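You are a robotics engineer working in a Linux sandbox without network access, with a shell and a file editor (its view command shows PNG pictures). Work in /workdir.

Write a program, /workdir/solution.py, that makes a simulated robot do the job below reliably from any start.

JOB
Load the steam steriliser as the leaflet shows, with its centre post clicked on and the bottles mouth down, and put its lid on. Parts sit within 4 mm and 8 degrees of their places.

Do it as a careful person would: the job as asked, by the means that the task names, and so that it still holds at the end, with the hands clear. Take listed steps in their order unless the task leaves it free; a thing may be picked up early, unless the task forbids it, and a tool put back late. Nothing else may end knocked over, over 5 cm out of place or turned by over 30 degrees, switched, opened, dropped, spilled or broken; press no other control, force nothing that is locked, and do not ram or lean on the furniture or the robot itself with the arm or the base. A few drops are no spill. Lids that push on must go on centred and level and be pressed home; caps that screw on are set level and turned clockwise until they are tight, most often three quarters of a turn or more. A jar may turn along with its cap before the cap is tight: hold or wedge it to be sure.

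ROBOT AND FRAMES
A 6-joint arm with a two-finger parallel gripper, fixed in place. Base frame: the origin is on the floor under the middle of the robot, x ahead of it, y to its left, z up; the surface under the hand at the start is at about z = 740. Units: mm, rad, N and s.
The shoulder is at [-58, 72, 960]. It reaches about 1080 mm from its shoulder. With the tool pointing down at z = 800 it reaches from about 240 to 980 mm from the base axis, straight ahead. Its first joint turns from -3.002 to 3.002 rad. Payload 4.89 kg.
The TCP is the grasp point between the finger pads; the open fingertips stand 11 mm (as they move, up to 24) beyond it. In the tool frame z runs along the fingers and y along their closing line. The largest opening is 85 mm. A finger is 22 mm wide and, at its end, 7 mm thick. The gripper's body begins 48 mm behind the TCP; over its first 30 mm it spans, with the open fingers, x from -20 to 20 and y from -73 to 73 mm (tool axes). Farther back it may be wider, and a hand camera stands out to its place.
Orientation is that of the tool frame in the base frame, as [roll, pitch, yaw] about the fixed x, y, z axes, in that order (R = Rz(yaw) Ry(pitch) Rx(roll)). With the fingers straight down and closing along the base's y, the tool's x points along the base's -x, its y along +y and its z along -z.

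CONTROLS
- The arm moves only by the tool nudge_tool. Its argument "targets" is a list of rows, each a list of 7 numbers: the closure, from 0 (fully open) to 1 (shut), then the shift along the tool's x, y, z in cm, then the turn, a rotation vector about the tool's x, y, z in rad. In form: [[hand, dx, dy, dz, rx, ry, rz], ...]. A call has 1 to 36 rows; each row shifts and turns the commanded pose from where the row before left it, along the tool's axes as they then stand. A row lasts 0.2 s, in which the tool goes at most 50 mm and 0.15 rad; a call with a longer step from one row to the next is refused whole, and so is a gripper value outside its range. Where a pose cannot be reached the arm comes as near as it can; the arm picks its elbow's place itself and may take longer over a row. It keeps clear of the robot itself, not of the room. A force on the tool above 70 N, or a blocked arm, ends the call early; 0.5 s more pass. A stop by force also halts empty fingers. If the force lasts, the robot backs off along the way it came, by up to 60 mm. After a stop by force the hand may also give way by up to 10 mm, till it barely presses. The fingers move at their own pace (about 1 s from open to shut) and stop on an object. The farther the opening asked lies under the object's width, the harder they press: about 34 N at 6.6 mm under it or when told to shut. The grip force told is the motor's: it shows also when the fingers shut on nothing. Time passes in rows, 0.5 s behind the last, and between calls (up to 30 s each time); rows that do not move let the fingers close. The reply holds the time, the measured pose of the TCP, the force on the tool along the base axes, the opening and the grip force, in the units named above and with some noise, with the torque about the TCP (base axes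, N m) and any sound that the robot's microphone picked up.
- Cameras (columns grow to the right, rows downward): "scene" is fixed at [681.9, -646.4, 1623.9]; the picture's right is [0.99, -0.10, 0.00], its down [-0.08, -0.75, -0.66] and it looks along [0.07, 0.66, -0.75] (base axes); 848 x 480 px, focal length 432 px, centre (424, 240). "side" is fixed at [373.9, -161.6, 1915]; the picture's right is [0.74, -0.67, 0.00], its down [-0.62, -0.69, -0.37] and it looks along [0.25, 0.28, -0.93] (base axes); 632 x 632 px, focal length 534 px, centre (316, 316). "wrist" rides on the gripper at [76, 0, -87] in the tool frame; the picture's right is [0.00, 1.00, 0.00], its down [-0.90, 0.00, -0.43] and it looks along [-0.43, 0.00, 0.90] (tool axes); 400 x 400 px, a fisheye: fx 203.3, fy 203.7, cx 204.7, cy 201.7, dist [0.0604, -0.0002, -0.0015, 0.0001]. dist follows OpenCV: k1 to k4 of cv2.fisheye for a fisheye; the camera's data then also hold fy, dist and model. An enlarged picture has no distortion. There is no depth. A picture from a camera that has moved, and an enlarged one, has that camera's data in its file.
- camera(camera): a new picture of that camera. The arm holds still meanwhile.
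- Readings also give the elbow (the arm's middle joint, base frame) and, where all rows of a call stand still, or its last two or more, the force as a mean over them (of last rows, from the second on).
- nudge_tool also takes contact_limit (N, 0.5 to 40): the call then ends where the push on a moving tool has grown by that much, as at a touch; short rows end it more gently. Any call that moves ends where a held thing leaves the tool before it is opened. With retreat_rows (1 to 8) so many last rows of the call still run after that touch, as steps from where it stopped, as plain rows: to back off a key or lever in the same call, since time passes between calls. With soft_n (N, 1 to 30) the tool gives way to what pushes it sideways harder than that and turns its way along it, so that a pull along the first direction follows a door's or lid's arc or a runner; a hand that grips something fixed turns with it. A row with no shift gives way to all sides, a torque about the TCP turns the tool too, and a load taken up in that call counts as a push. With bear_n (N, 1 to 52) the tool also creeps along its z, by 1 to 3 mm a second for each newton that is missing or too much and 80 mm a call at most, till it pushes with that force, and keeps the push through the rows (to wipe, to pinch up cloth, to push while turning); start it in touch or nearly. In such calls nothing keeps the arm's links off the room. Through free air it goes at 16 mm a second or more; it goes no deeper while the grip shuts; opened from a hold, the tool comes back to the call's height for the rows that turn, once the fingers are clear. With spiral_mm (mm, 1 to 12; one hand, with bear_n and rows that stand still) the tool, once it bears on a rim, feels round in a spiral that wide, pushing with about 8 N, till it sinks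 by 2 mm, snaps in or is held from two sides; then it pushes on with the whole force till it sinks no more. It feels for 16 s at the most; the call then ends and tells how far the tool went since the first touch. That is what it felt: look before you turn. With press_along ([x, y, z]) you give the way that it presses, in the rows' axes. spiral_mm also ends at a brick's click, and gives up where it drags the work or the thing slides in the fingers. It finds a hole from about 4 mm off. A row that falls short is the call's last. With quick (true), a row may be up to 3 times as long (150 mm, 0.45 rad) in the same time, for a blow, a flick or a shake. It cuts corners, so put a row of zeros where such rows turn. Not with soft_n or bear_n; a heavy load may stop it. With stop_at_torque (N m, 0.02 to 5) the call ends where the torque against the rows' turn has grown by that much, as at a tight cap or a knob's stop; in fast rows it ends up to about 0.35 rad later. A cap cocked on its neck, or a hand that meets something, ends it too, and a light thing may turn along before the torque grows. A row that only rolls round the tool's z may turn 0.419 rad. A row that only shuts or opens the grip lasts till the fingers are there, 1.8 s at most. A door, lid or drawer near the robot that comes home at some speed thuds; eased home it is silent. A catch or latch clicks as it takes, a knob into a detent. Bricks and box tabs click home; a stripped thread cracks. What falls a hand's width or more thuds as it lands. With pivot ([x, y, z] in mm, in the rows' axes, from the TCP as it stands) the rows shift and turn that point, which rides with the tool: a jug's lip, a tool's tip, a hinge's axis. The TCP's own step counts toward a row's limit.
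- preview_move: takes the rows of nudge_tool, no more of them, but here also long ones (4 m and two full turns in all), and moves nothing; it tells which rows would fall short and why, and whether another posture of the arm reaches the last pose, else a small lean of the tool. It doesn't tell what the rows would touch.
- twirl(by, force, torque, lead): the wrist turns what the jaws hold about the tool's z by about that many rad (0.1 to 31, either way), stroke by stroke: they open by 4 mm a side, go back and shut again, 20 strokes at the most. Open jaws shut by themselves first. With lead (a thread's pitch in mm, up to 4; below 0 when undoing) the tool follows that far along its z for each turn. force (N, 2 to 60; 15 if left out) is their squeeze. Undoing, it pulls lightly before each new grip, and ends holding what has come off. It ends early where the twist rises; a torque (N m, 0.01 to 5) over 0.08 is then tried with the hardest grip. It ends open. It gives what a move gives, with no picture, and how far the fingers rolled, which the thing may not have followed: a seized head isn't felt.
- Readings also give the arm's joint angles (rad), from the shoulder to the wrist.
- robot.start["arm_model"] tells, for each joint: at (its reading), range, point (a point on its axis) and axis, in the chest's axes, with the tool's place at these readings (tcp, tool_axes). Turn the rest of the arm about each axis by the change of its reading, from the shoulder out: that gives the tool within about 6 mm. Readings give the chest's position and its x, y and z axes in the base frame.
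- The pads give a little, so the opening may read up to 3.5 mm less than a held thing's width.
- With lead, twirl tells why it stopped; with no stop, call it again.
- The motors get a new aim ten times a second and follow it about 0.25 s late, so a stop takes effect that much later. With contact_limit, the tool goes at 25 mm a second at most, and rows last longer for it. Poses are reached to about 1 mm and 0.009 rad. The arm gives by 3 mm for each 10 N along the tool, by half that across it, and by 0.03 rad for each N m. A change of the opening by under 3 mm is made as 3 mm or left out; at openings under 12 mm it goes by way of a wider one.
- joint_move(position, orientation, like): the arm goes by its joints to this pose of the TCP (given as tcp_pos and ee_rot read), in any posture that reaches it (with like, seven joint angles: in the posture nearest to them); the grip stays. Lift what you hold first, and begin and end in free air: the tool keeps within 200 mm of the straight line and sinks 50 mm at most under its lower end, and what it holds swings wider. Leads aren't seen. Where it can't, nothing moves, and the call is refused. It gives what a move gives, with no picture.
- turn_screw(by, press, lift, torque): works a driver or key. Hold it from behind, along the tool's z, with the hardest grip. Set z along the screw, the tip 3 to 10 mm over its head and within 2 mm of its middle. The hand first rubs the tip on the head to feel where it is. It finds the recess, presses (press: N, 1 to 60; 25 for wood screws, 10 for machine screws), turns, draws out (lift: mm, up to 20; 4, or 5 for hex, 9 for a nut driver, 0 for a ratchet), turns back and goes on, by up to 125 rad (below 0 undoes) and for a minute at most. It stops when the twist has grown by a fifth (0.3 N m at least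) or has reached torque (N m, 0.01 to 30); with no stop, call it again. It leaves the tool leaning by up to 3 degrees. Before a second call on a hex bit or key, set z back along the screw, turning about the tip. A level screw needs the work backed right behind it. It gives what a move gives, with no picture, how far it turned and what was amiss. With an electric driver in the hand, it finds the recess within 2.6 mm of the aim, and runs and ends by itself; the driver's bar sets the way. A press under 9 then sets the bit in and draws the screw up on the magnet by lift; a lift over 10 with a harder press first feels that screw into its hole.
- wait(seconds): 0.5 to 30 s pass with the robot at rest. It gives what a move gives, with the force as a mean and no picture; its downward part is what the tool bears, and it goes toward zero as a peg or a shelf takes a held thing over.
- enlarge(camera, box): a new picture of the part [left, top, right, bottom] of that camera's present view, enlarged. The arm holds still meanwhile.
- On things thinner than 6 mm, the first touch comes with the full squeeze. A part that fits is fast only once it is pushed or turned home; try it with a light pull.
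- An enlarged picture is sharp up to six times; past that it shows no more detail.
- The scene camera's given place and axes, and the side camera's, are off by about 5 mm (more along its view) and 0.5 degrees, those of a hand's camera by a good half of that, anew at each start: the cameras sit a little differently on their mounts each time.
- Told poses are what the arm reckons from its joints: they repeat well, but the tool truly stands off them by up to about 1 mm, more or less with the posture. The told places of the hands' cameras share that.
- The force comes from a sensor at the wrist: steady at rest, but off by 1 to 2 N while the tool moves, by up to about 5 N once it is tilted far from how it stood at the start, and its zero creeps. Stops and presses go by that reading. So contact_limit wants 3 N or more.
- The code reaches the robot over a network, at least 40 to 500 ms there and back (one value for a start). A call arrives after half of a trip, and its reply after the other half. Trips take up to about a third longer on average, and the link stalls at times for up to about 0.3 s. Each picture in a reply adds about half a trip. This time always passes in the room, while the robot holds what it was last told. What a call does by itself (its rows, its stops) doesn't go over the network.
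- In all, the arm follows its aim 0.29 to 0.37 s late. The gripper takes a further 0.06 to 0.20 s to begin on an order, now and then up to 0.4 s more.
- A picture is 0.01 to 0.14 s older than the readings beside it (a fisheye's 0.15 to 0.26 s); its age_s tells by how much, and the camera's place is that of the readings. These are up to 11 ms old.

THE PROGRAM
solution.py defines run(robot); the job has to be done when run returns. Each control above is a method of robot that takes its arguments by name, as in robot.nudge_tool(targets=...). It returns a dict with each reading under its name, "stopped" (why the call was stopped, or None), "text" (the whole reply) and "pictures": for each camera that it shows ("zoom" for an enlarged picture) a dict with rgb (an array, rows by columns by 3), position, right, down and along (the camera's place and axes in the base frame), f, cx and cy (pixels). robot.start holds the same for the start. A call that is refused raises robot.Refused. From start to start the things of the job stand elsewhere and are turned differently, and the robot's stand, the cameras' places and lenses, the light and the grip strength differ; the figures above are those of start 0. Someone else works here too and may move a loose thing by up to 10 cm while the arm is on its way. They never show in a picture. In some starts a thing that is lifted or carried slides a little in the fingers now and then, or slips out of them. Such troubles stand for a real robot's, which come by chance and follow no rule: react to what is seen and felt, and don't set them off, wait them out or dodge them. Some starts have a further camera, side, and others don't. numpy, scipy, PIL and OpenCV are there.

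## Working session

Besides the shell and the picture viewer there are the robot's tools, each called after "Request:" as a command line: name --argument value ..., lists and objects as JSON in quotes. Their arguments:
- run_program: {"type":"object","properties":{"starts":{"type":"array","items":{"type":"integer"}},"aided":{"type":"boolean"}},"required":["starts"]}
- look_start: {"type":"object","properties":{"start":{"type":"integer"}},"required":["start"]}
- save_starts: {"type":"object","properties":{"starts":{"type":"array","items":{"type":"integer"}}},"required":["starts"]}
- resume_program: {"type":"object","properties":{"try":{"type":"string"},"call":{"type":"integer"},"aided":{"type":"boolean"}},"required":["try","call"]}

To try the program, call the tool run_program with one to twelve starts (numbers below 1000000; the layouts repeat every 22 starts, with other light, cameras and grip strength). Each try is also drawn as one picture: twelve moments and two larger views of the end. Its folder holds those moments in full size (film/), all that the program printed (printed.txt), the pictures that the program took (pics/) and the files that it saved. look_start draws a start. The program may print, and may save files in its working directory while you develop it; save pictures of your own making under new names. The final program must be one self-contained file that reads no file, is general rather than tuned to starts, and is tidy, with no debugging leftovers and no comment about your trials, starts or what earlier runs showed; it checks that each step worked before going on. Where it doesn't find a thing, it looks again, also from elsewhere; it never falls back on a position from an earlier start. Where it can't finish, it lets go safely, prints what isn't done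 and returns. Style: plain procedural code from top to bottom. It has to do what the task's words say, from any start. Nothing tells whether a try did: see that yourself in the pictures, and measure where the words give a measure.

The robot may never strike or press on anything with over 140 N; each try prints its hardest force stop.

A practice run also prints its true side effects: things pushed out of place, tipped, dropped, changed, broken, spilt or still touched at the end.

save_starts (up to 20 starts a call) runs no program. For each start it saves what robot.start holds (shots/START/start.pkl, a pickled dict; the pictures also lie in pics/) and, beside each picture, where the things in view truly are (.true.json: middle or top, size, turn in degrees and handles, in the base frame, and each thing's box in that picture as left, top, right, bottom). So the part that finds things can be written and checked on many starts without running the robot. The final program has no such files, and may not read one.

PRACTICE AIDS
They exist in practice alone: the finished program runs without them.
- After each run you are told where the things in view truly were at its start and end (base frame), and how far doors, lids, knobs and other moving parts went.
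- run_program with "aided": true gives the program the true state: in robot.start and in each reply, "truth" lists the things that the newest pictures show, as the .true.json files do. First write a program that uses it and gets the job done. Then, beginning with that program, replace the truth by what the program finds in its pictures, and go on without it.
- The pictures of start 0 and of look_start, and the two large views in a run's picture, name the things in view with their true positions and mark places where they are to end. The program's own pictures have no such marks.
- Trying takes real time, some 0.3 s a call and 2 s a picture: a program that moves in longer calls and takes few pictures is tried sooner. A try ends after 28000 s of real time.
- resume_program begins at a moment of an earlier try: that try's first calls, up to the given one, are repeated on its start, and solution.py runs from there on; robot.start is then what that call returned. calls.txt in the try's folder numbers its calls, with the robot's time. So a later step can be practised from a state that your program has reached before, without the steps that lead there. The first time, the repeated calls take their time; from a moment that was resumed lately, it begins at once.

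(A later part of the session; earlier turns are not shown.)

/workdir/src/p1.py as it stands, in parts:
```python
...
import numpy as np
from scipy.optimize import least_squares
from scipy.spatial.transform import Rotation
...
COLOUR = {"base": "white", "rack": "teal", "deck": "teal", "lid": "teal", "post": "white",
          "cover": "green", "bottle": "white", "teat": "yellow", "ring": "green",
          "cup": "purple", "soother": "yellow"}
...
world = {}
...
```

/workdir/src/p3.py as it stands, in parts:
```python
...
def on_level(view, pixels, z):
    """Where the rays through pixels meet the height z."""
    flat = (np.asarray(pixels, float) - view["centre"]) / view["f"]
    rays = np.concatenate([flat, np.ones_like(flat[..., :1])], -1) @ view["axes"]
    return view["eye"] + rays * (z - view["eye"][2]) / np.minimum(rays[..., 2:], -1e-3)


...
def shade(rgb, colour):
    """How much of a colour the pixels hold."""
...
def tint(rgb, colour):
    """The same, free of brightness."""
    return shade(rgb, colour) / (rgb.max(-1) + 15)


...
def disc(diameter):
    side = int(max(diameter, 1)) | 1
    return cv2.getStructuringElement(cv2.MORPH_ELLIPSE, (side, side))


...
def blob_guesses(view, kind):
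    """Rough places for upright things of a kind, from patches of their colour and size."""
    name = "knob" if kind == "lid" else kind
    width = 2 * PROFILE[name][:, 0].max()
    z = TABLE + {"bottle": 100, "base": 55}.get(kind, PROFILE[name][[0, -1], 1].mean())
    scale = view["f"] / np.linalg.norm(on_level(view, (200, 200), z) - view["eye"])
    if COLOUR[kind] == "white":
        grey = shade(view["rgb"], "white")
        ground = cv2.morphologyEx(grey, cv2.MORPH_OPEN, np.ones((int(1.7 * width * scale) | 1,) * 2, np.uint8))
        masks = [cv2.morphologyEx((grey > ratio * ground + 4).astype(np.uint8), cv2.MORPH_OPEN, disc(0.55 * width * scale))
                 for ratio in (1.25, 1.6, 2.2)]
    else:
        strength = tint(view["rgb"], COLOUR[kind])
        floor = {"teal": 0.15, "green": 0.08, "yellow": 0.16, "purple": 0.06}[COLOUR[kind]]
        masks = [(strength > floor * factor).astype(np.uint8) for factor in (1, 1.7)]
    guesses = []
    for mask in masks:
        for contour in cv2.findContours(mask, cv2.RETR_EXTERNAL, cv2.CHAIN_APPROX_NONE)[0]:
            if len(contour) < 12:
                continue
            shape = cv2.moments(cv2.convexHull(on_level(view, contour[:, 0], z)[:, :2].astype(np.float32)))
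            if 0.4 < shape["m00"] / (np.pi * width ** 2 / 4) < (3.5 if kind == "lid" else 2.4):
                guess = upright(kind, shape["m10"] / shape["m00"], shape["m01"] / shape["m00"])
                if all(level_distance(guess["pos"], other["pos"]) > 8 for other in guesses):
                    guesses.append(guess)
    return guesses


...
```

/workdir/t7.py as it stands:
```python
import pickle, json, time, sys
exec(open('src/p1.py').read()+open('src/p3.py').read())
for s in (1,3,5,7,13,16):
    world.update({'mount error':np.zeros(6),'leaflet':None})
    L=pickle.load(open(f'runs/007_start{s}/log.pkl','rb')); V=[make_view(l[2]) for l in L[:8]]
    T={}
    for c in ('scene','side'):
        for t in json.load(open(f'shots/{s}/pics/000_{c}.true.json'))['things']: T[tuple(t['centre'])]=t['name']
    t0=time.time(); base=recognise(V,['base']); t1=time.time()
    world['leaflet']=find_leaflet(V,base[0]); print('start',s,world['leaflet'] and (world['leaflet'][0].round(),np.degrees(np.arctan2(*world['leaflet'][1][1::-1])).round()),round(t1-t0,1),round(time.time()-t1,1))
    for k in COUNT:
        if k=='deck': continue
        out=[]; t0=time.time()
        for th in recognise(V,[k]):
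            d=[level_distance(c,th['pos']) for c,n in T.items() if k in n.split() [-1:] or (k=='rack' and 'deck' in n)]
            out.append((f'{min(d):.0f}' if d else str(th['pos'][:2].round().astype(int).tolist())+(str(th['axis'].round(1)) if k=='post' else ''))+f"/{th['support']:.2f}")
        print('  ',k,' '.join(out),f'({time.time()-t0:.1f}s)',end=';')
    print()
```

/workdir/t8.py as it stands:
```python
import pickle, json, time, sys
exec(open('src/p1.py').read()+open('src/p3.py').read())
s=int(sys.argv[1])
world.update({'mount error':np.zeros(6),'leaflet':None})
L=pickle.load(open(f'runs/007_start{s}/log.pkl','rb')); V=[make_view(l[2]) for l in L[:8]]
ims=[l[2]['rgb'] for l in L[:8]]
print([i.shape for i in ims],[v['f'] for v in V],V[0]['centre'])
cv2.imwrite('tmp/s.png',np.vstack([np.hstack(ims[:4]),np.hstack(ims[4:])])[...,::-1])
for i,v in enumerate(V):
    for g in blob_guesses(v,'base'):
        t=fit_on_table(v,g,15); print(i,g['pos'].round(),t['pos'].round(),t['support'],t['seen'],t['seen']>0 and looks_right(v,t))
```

View /workdir/tmp/s.png

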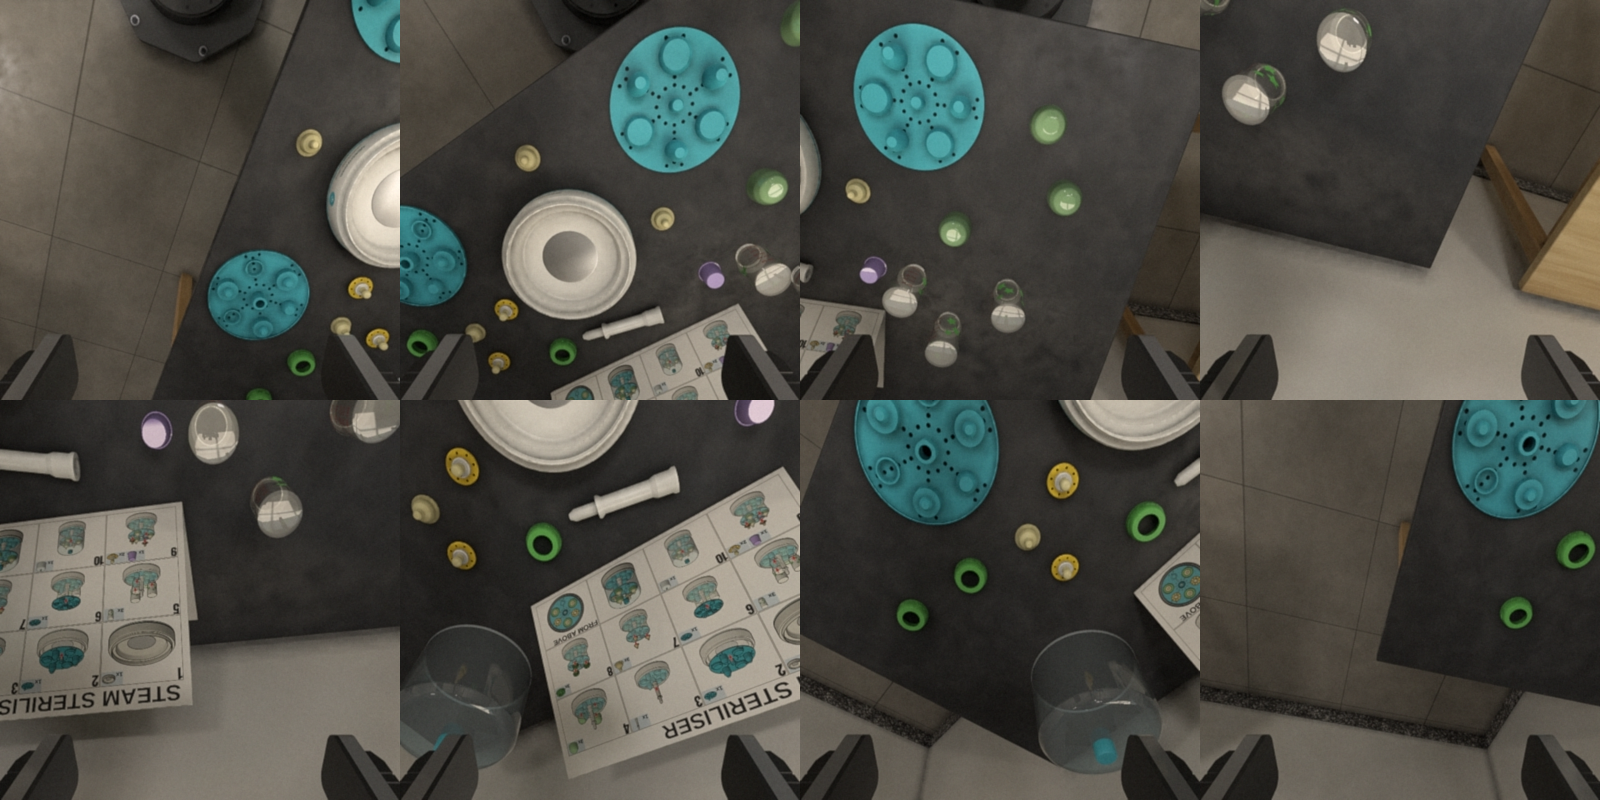

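```bash
cd /workdir && python3 - <<'E'
s=open('src/p3.py').read()
s=s.replace('''        masks = [cv2.morphologyEx((grey > ratio * ground + 4).astype(np.uint8), cv2.MORPH_OPEN, disc(0.55 * width * scale))
                 for ratio in (1.25, 1.6, 2.2)]
''','''        masks = [cv2.morphologyEx(binary_fill_holes(grey > ratio * ground + 4).astype(np.uint8),
                                  cv2.MORPH_OPEN, disc(0.55 * width * scale)) for ratio in (1.25, 1.6, 2.2)]
''')
open('src/p3.py','w').write(s)
s=open('src/p1.py').read()
s=s.replace("from scipy.optimize","from scipy.ndimage import binary_fill_holes\nfrom scipy.optimize")
open('src/p1.py','w').write(s)
E
python3 t8.py 1 | head -8; time python3 t7.py
```

```text
[(400, 400, 3), (400, 400, 3), (400, 400, 3), (400, 400, 3), (400, 400, 3), (400, 400, 3), (400, 400, 3), (400, 400, 3)] [352.0, 352.0, 352.0, 352.0, 352.0, 352.0, 352.0, 352.0] [199.  283.3]
0 [ 243. -330.  740.] [ 238. -342.  740.] 0.07446808510638298 0.6438356164383562 False
0 [ 675. -470.  740.] [ 673. -460.  740.] 0.25217391304347825 0.6804733727810651 False
2 [341. 155. 740.] [343. 165. 740.] 0.171875 0.8888888888888888 False
3 [487. 677. 740.] [488. 672. 740.] 0.2638888888888889 1.0 False
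3 [273. 572. 740.] [269. 579. 740.] 0.1794871794871795 0.6 False
3 [829. 745. 740.] [825. 742. 740.] 0.1574074074074074 0.6666666666666666 False
3 [ 265. 1060.  740.] [ 264. 1063.  740.] 0.0673076923076923 0.65 FalseTraceback (most recent call last):
  File "/workdir/t7.py", line 10, in <module>
    world['leaflet']=find_leaflet(V,base[0]); print('start',s,world['leaflet'] and (world['leaflet'][0].round(),np.degrees(np.arctan2(*world['leaflet'][1][1::-1])).round()),round(t1-t0,1),round(time.time()-t1,1))
                                    ~~~~^^^
IndexError: list index out of range

real	0m2.338s
user	0m2.395s
sys	0m0.136s
```

```bash
cd /workdir && cat >> t8.py <<'E'
view=V[1]; width=216; z=795
scale = view["f"] / np.linalg.norm(on_level(view, (200, 200), z) - view["eye"]); print(scale, on_level(view, (200, 200), z), view['eye'])
grey = shade(view["rgb"], "white")
ground = cv2.morphologyEx(grey, cv2.MORPH_OPEN, np.ones((int(1.7 * width * scale) | 1,) * 2, np.uint8))
ms=[binary_fill_holes(grey > ratio * ground + 4).astype(np.uint8) for ratio in (1.25, 1.6, 2.2)]
cv2.imwrite('tmp/s.png',np.hstack([ground]+[m*255 for m in ms]))
E
python3 t8.py 1 | tail -1
```

```text
0.6598501952589106 [480.64294849 109.71459918 795.        ] [ 373.8   80.  1316.8][ WARN:0@2.322] global loadsave.cpp:1063 imwrite_ Unsupported depth image for selected encoder is fallbacked to CV_8U.
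```

View /workdir/tmp/s.png

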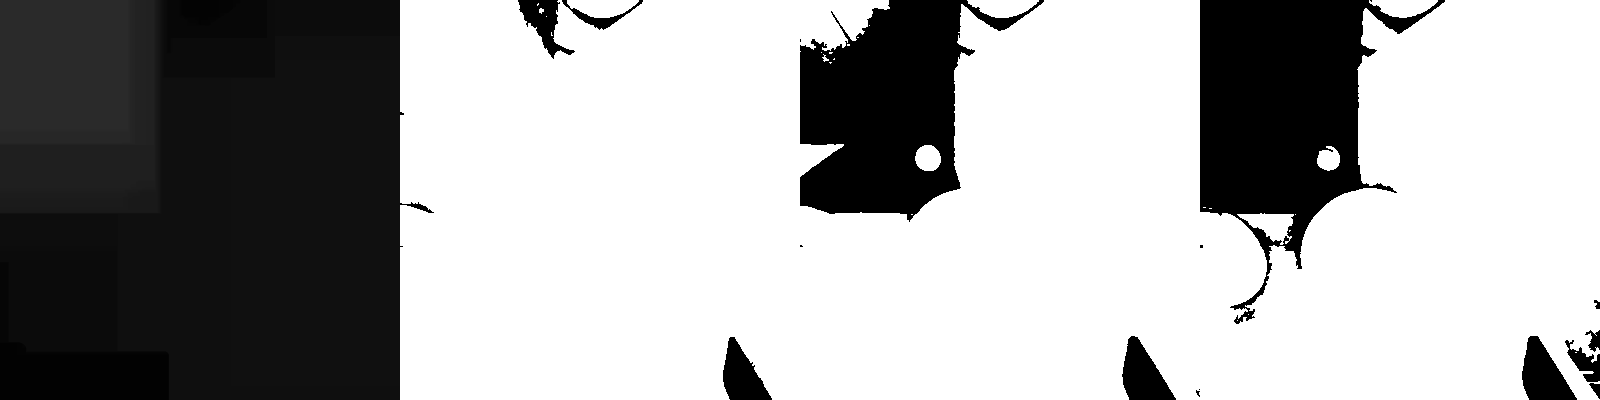

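```bash
cd /workdir && python3 - <<'E'
s=open('src/p3.py').read()
a=s.index('        ground = cv2.morphologyEx(grey'); b=s.index('    else:\n        strength = tint(view["rgb"], COLOUR[kind])')
s=s[:a]+'''        masks = [cv2.morphologyEx(binary_fill_holes(grey > level).astype(np.uint8), cv2.MORPH_OPEN,
                                  disc(0.55 * width * scale)) for level in np.geomspace(25, 200, 10)]
'''+s[b:]
open('src/p3.py','w').write(s)
E
time python3 t7.py
```

```text
start 1 (array([760., 260., 740.]), np.float64(45.0)) 3.7 1.0
   base 8/1.00 (3.5s);   rack 6/1.00 4/0.99 (0.2s);   lid 8/0.99 (0.5s);   post [664, 274][ 0.6 -0.8 -0. ]/1.00 (3.4s);   cover 6/0.88 7/0.88 6/0.74 (0.8s);   bottle 6/0.79 5/0.87 6/0.61 (3.1s);   teat 6/0.99 7/1.00 7/1.00 75/0.62 (1.3s);   ring 6/1.00 7/0.99 6/0.99 (0.9s);   cup [569, 334]/0.79 (0.2s);   soother  (1.1s);
start 3 (array([838., 370., 740.]), np.float64(44.0)) 3.5 1.1
   base 5/0.98 (4.2s);   rack 5/1.00 4/0.99 (0.3s);   lid 8/1.00 (0.5s);   post [684, 328][ 1.   0.3 -0. ]/1.00 (2.5s);   cover 5/0.98 6/0.98 5/0.98 366/0.61 (0.9s);   bottle 5/0.86 8/0.77 (3.1s);   teat 4/1.00 5/1.00 5/1.00 316/0.65 (0.8s);   ring 5/0.99 4/0.99 5/1.00 (0.9s);   cup [630, 617]/0.97 (0.3s);   soother  (0.9s);
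start 5 (array([779., 339., 740.]), np.float64(44.0)) 4.6 1.0
   base 3/0.68 (4.6s);   rack 3/0.88 (0.3s);   lid 6/1.00 (0.5s);   post [640, 336][ 0.8 -0.7 -0. ]/0.99 (3.5s);   cover 1/0.94 1/0.92 2/0.68 533/0.63 (1.3s);   bottle 3/0.70 4/0.66 (3.4s);   teat 2/1.00 2/1.00 0/1.00 (1.2s);   ring 1/1.00 2/1.00 1/1.00 (1.2s);   cup [526, 322]/0.80 (0.3s);   soother  (1.2s);
start 7 (array([841., 507., 740.]), np.float64(42.0)) 5.1 1.1
   base 7/1.00 (5.0s);   rack 5/1.00 7/0.98 (0.4s);   lid 7/0.98 (0.5s);   post [557, 819][ 1.  -0.1 -0. ]/1.00 (3.5s);   cover 6/0.87 6/0.87 6/0.88 818/0.61 (1.2s);   bottle 6/0.65 7/0.62 7/0.64 (3.2s);   teat 7/1.00 6/1.00 7/1.00 89/0.60 (1.3s);   ring 6/0.99 7/1.00 6/1.00 (1.2s);   cup [699, 492]/0.80 (0.2s);   soother  (1.4s);
start 13 (array([786., 473., 740.]), np.float64(43.0)) 4.5 1.1
   base 4/1.00 (4.5s);   rack 5/1.00 4/1.00 (0.3s);   lid 3/1.00 (0.5s);   post [647, 516][ 0.8 -0.5 -0. ]/1.00 (3.4s);   cover 4/0.86 4/0.87 4/0.77 (1.0s);   bottle 2/0.74 5/0.73 3/0.65 (3.3s);   teat 3/1.00 4/1.00 5/1.00 (0.9s);   ring 4/1.00 4/1.00 4/1.00 (1.0s);   cup [616, 425]/0.77 (0.3s);   soother  (0.9s);
start 16 (array([745., 397., 740.]), np.float64(47.0)) 4.4 1.1
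   base 3/1.00 (4.4s);   rack 4/1.00 3/1.00 (0.3s);   lid 4/0.99 (0.4s);   post [654, 434][-0.1 -1.  -0. ]/1.00 (3.3s);   cover 3/0.91 3/0.87 3/0.78 757/0.60 (0.8s);   bottle 5/0.66 4/0.70 269/0.65 (3.0s);   teat 3/1.00 4/1.00 3/1.00 (1.2s);   ring 3/0.99 4/1.00 4/1.00 (0.9s);   cup [413, 698]/0.85 (0.2s);   soother  (1.1s);
real	2m9.079s
user	2m8.670s
sys	0m2.104s
```

```bash
cd /workdir && cat > t9.py <<'E'
import pickle, json, time, sys
exec(open('src/p1.py').read()+open('src/p3.py').read())
world.update({'mount error':np.zeros(6),'leaflet':None})
rows=[]
for s in (1,3,5,7,13,16):
    L=pickle.load(open(f'runs/007_start{s}/log.pkl','rb'))
    ims=[L[i][2]['rgb'] for i in (1,2,4,8,9,10)]
    rows.append(np.hstack([cv2.resize(i,(300,300),interpolation=cv2.INTER_AREA) for i in ims]))
cv2.imwrite('tmp/s.png',np.vstack(rows)[...,::-1])
E
python3 t9.py
```

```text
(no output)
```

View /workdir/tmp/s.png

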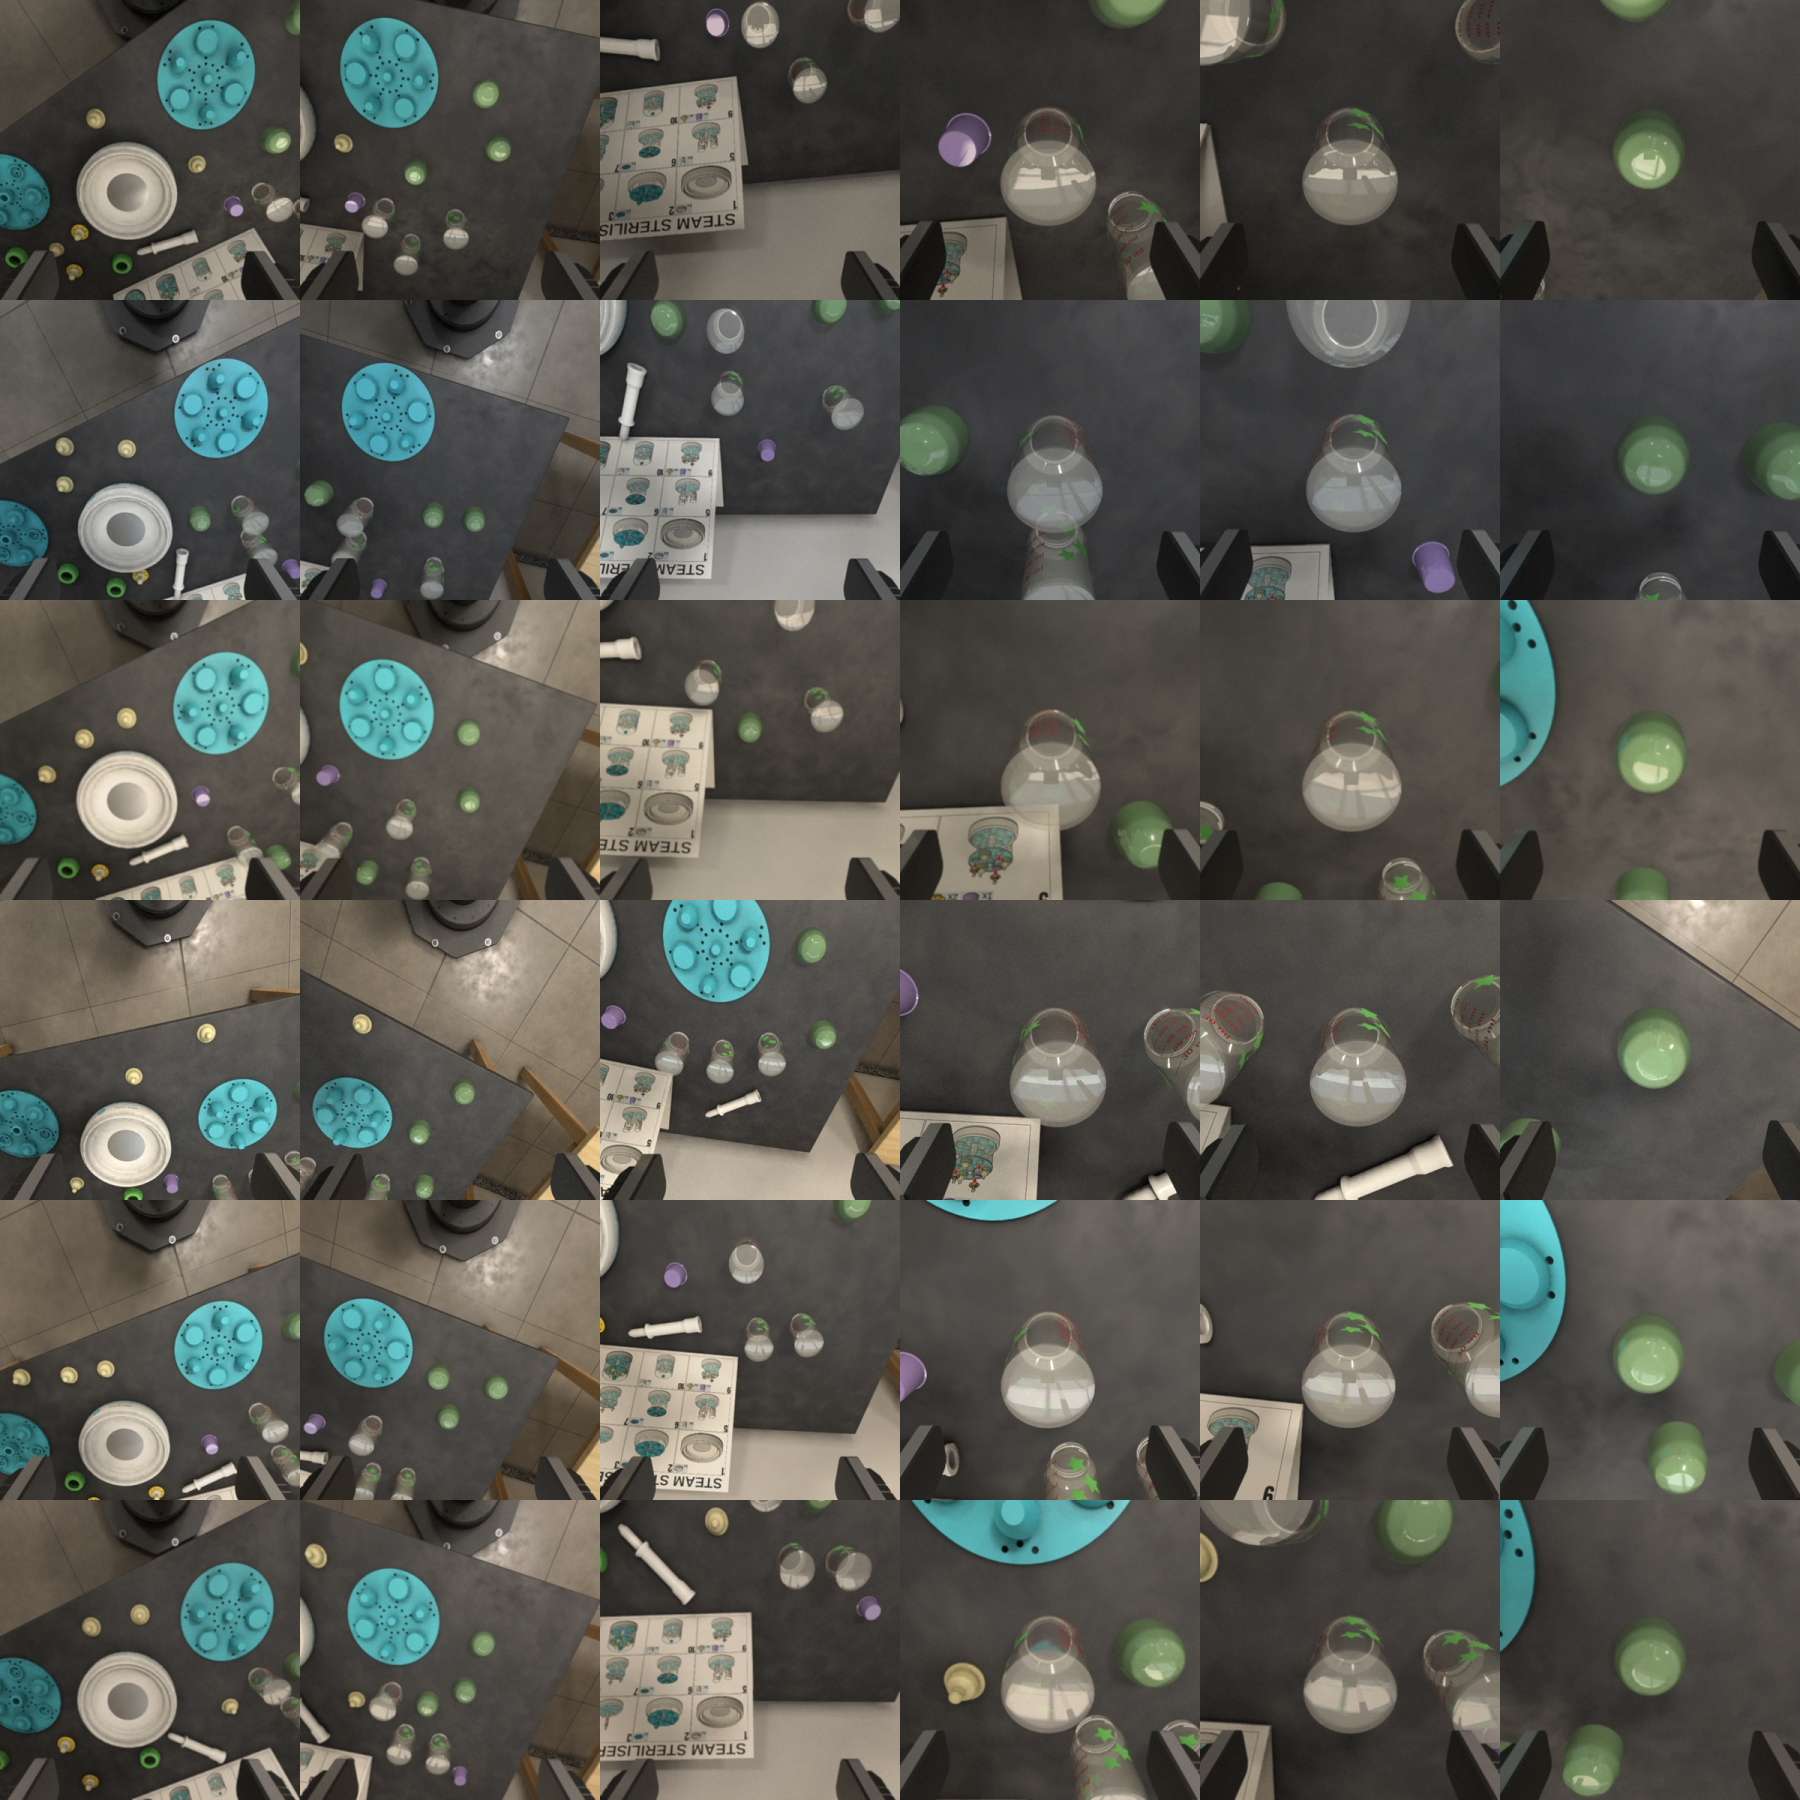

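```bash
cd /workdir && python3 - <<'E'
import pickle, numpy as np
for s in (0,1,7,13,20):
    st=pickle.load(open(f'shots/{s}/start.pkl','rb'))
    if s==0: print(st.keys()); print(st['arm_model']); print({k:v for k,v in st['pictures']['wrist'].items() if k!='rgb'})
    print(s,st['tcp_pos'],st['ee_rot'],st['chest position'],st['joint angles'])
E
grep -h short runs/007_*/printed.txt; head -c 1200 runs/007_start1/calls.txt
```

```text
dict_keys(['stopped', 'text', 't', 'tcp_pos', 'ee_rot', 'force', 'moment', 'finger_gap', 'finger_force', 'joint angles', 'elbow', 'chest position', 'chest axes', 'pictures', 'arm_model'])
{'at': [1.02294, -0.17209, 0.0, 1.98828, 1.81532, 1.57167, 1.02294], 'range': [[-2.96706, 2.96706], [-1.65806, 1.95477], [0.0, 0.0], [0.03491, 2.86234], [-1.15192, 4.76475], [-2.96706, 2.96706], [-3.05433, 3.05433]], 'point': [[60.0, 0.0, 0.0], [-57.8, 71.9, 0.0], [-57.8, 71.9, 0.0], [16.1, -58.5, 418.7], [214.1, 266.1, 323.5], [105.7, 332.3, 323.5], [157.8, 417.5, 223.4]], 'axis': [[0.0, 0.0, 1.0], [-0.8537, 0.5208, 0.0], [0.0, 0.0, 0.0], [-0.8537, 0.5208, 0.0], [0.8537, -0.5208, 0.0], [-0.5208, -0.8537, 0.0009], [0.0003, -0.0013, -1.0]], 'slides': [False, False, False, False, False, False, False], 'tcp': [157.9, 417.3, 81.4], 'tool_axes': [[-1.0, 0.0, -0.0003], [0.0, 1.0, -0.0013], [0.0003, -0.0013, -1.0]]}
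{'position': array([  81.1,  417.6, 1128. ]), 'right': array([3.e-04, 1.e+00, 6.e-04]), 'down': array([ 9.022e-01, -5.000e-04,  4.315e-01]), 'along': array([ 4.315e-01,  4.000e-04, -9.022e-01]), 'f': 203.3, 'cx': 204.7, 'cy': 201.7, 'fy': 203.7, 'dist': array([ 0.0604, -0.0002, -0.0015,  0.0001]), 'model': 'fisheye', 'age_s': 0.157}
0 [158.0, 417.3, 1041.4] [-3.14, 0.0, -3.142] [0.0, 0.0, 960.0] [1.023, -0.173, 0.0, 1.988, 1.815, 1.573, 1.023]
1 [411.5, 269.8, 1015.1] [3.141, 0.0, -3.141] [-0.0, -0.1, 960.0] [0.347, -0.117, 0.0, 2.012, 1.895, 1.571, 0.347]
7 [637.8, -65.1, 1067.1] [3.141, 0.0, -3.142] [-0.1, 0.0, 960.0] [-0.346, 0.188, 0.0, 1.557, 1.747, 1.571, -0.346]
13 [587.8, 49.1, 1098.0] [-3.141, 0.0, 3.14] [0.1, 0.1, 960.1] [-0.162, 0.056, 0.0, 1.628, 1.684, 1.571, -0.162]
20 [435.0, 325.7, 1066.2] [3.142, -0.002, 3.142] [0.0, -0.2, 960.1] [0.442, -0.014, 0.0, 1.78, 1.766, 1.571, 0.442]
short [ 202.  317. 1050.] [ 213.5  351.8 1050.5] None
short [ 800.    0. 1100.] [ 801.8    1.7 1097.7] None
short [ 679.75695081 -226.93902688 1230.        ] [ 678.6 -226.7 1228.3] None
short [ 488.  486. 1050.] [ 488.2  486.8 1052.1] None
short [ 435.  410. 1050.] [ 435.3  411.  1052.3] None
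short [ 800.    0. 1100.] [ 802.     1.7 1099.1] None
short [ 584.  449. 1050.] [ 581.   448.7 1047.8] None
short [ 963.96152606  182.34047909 1025.        ] [ 847.2   54.4 1078. ] None
1 2.3 s nudge_tool
2 5.8 s nudge_tool
3 6.2 s enlarge
4 9.2 s nudge_tool
5 9.7 s enlarge
6 12.7 s nudge_tool
7 13.0 s enlarge
8 15.9 s nudge_tool
9 16.5 s enlarge
10 19.3 s nudge_tool
11 19.7 s enlarge
12 22.5 s nudge_tool
13 23.0 s enlarge
14 25.9 s nudge_tool
15 26.3 s enlarge
16 29.1 s nudge_tool
17 29.6 s enlarge
18 32.2 s nudge_tool
19 37.0 s nudge_tool
20 39.3 s nudge_tool
21 39.6 s enlarge
22 42.1 s nudge_tool
23 44.3 s nudge_tool
24 46.5 s nudge_tool
25 47.0 s enlarge
26 49.4 s nudge_tool
27 52.2 s nudge_tool
28 54.4 s nudge_tool
29 54.8 s enlarge
30 57.2 s nudge_tool
31 58.9 s nudge_tool
32 61.5 s nudge_tool
33 61.9 s enlarge
34 66.8 s nudge_tool
35 73.0 s nudge_tool
36 73.4 s enlarge
37 79.7 s nudge_tool
38 84.1 s nudge_tool
39 86.8 s nudge_tool
40 88.4 s nudge_tool
41 94.3 s nudge_tool
42 95.7 s wait
43 97.5 s nudge_tool
44 99.3 s nudge_tool
45 101.1 s nudge_tool
46 102.7 s nudge_tool
47 104.4 s nudge_tool
48 108.3 s nudge_tool
49 109.8 s wait
50 111.6 s nudge_tool
51 113.2 s nudge_tool
52 115.0 s nudge_tool
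53 116.6 s nudge_tool
54 118.3 s nudge_tool
55 121.5 s nudge_tool
56 122.9 s wait
57 124.7 s nudge_tool
58 126.5 s nudge_tool
59 128.4 s nudge_tool
60 130.1 s nudge_
```

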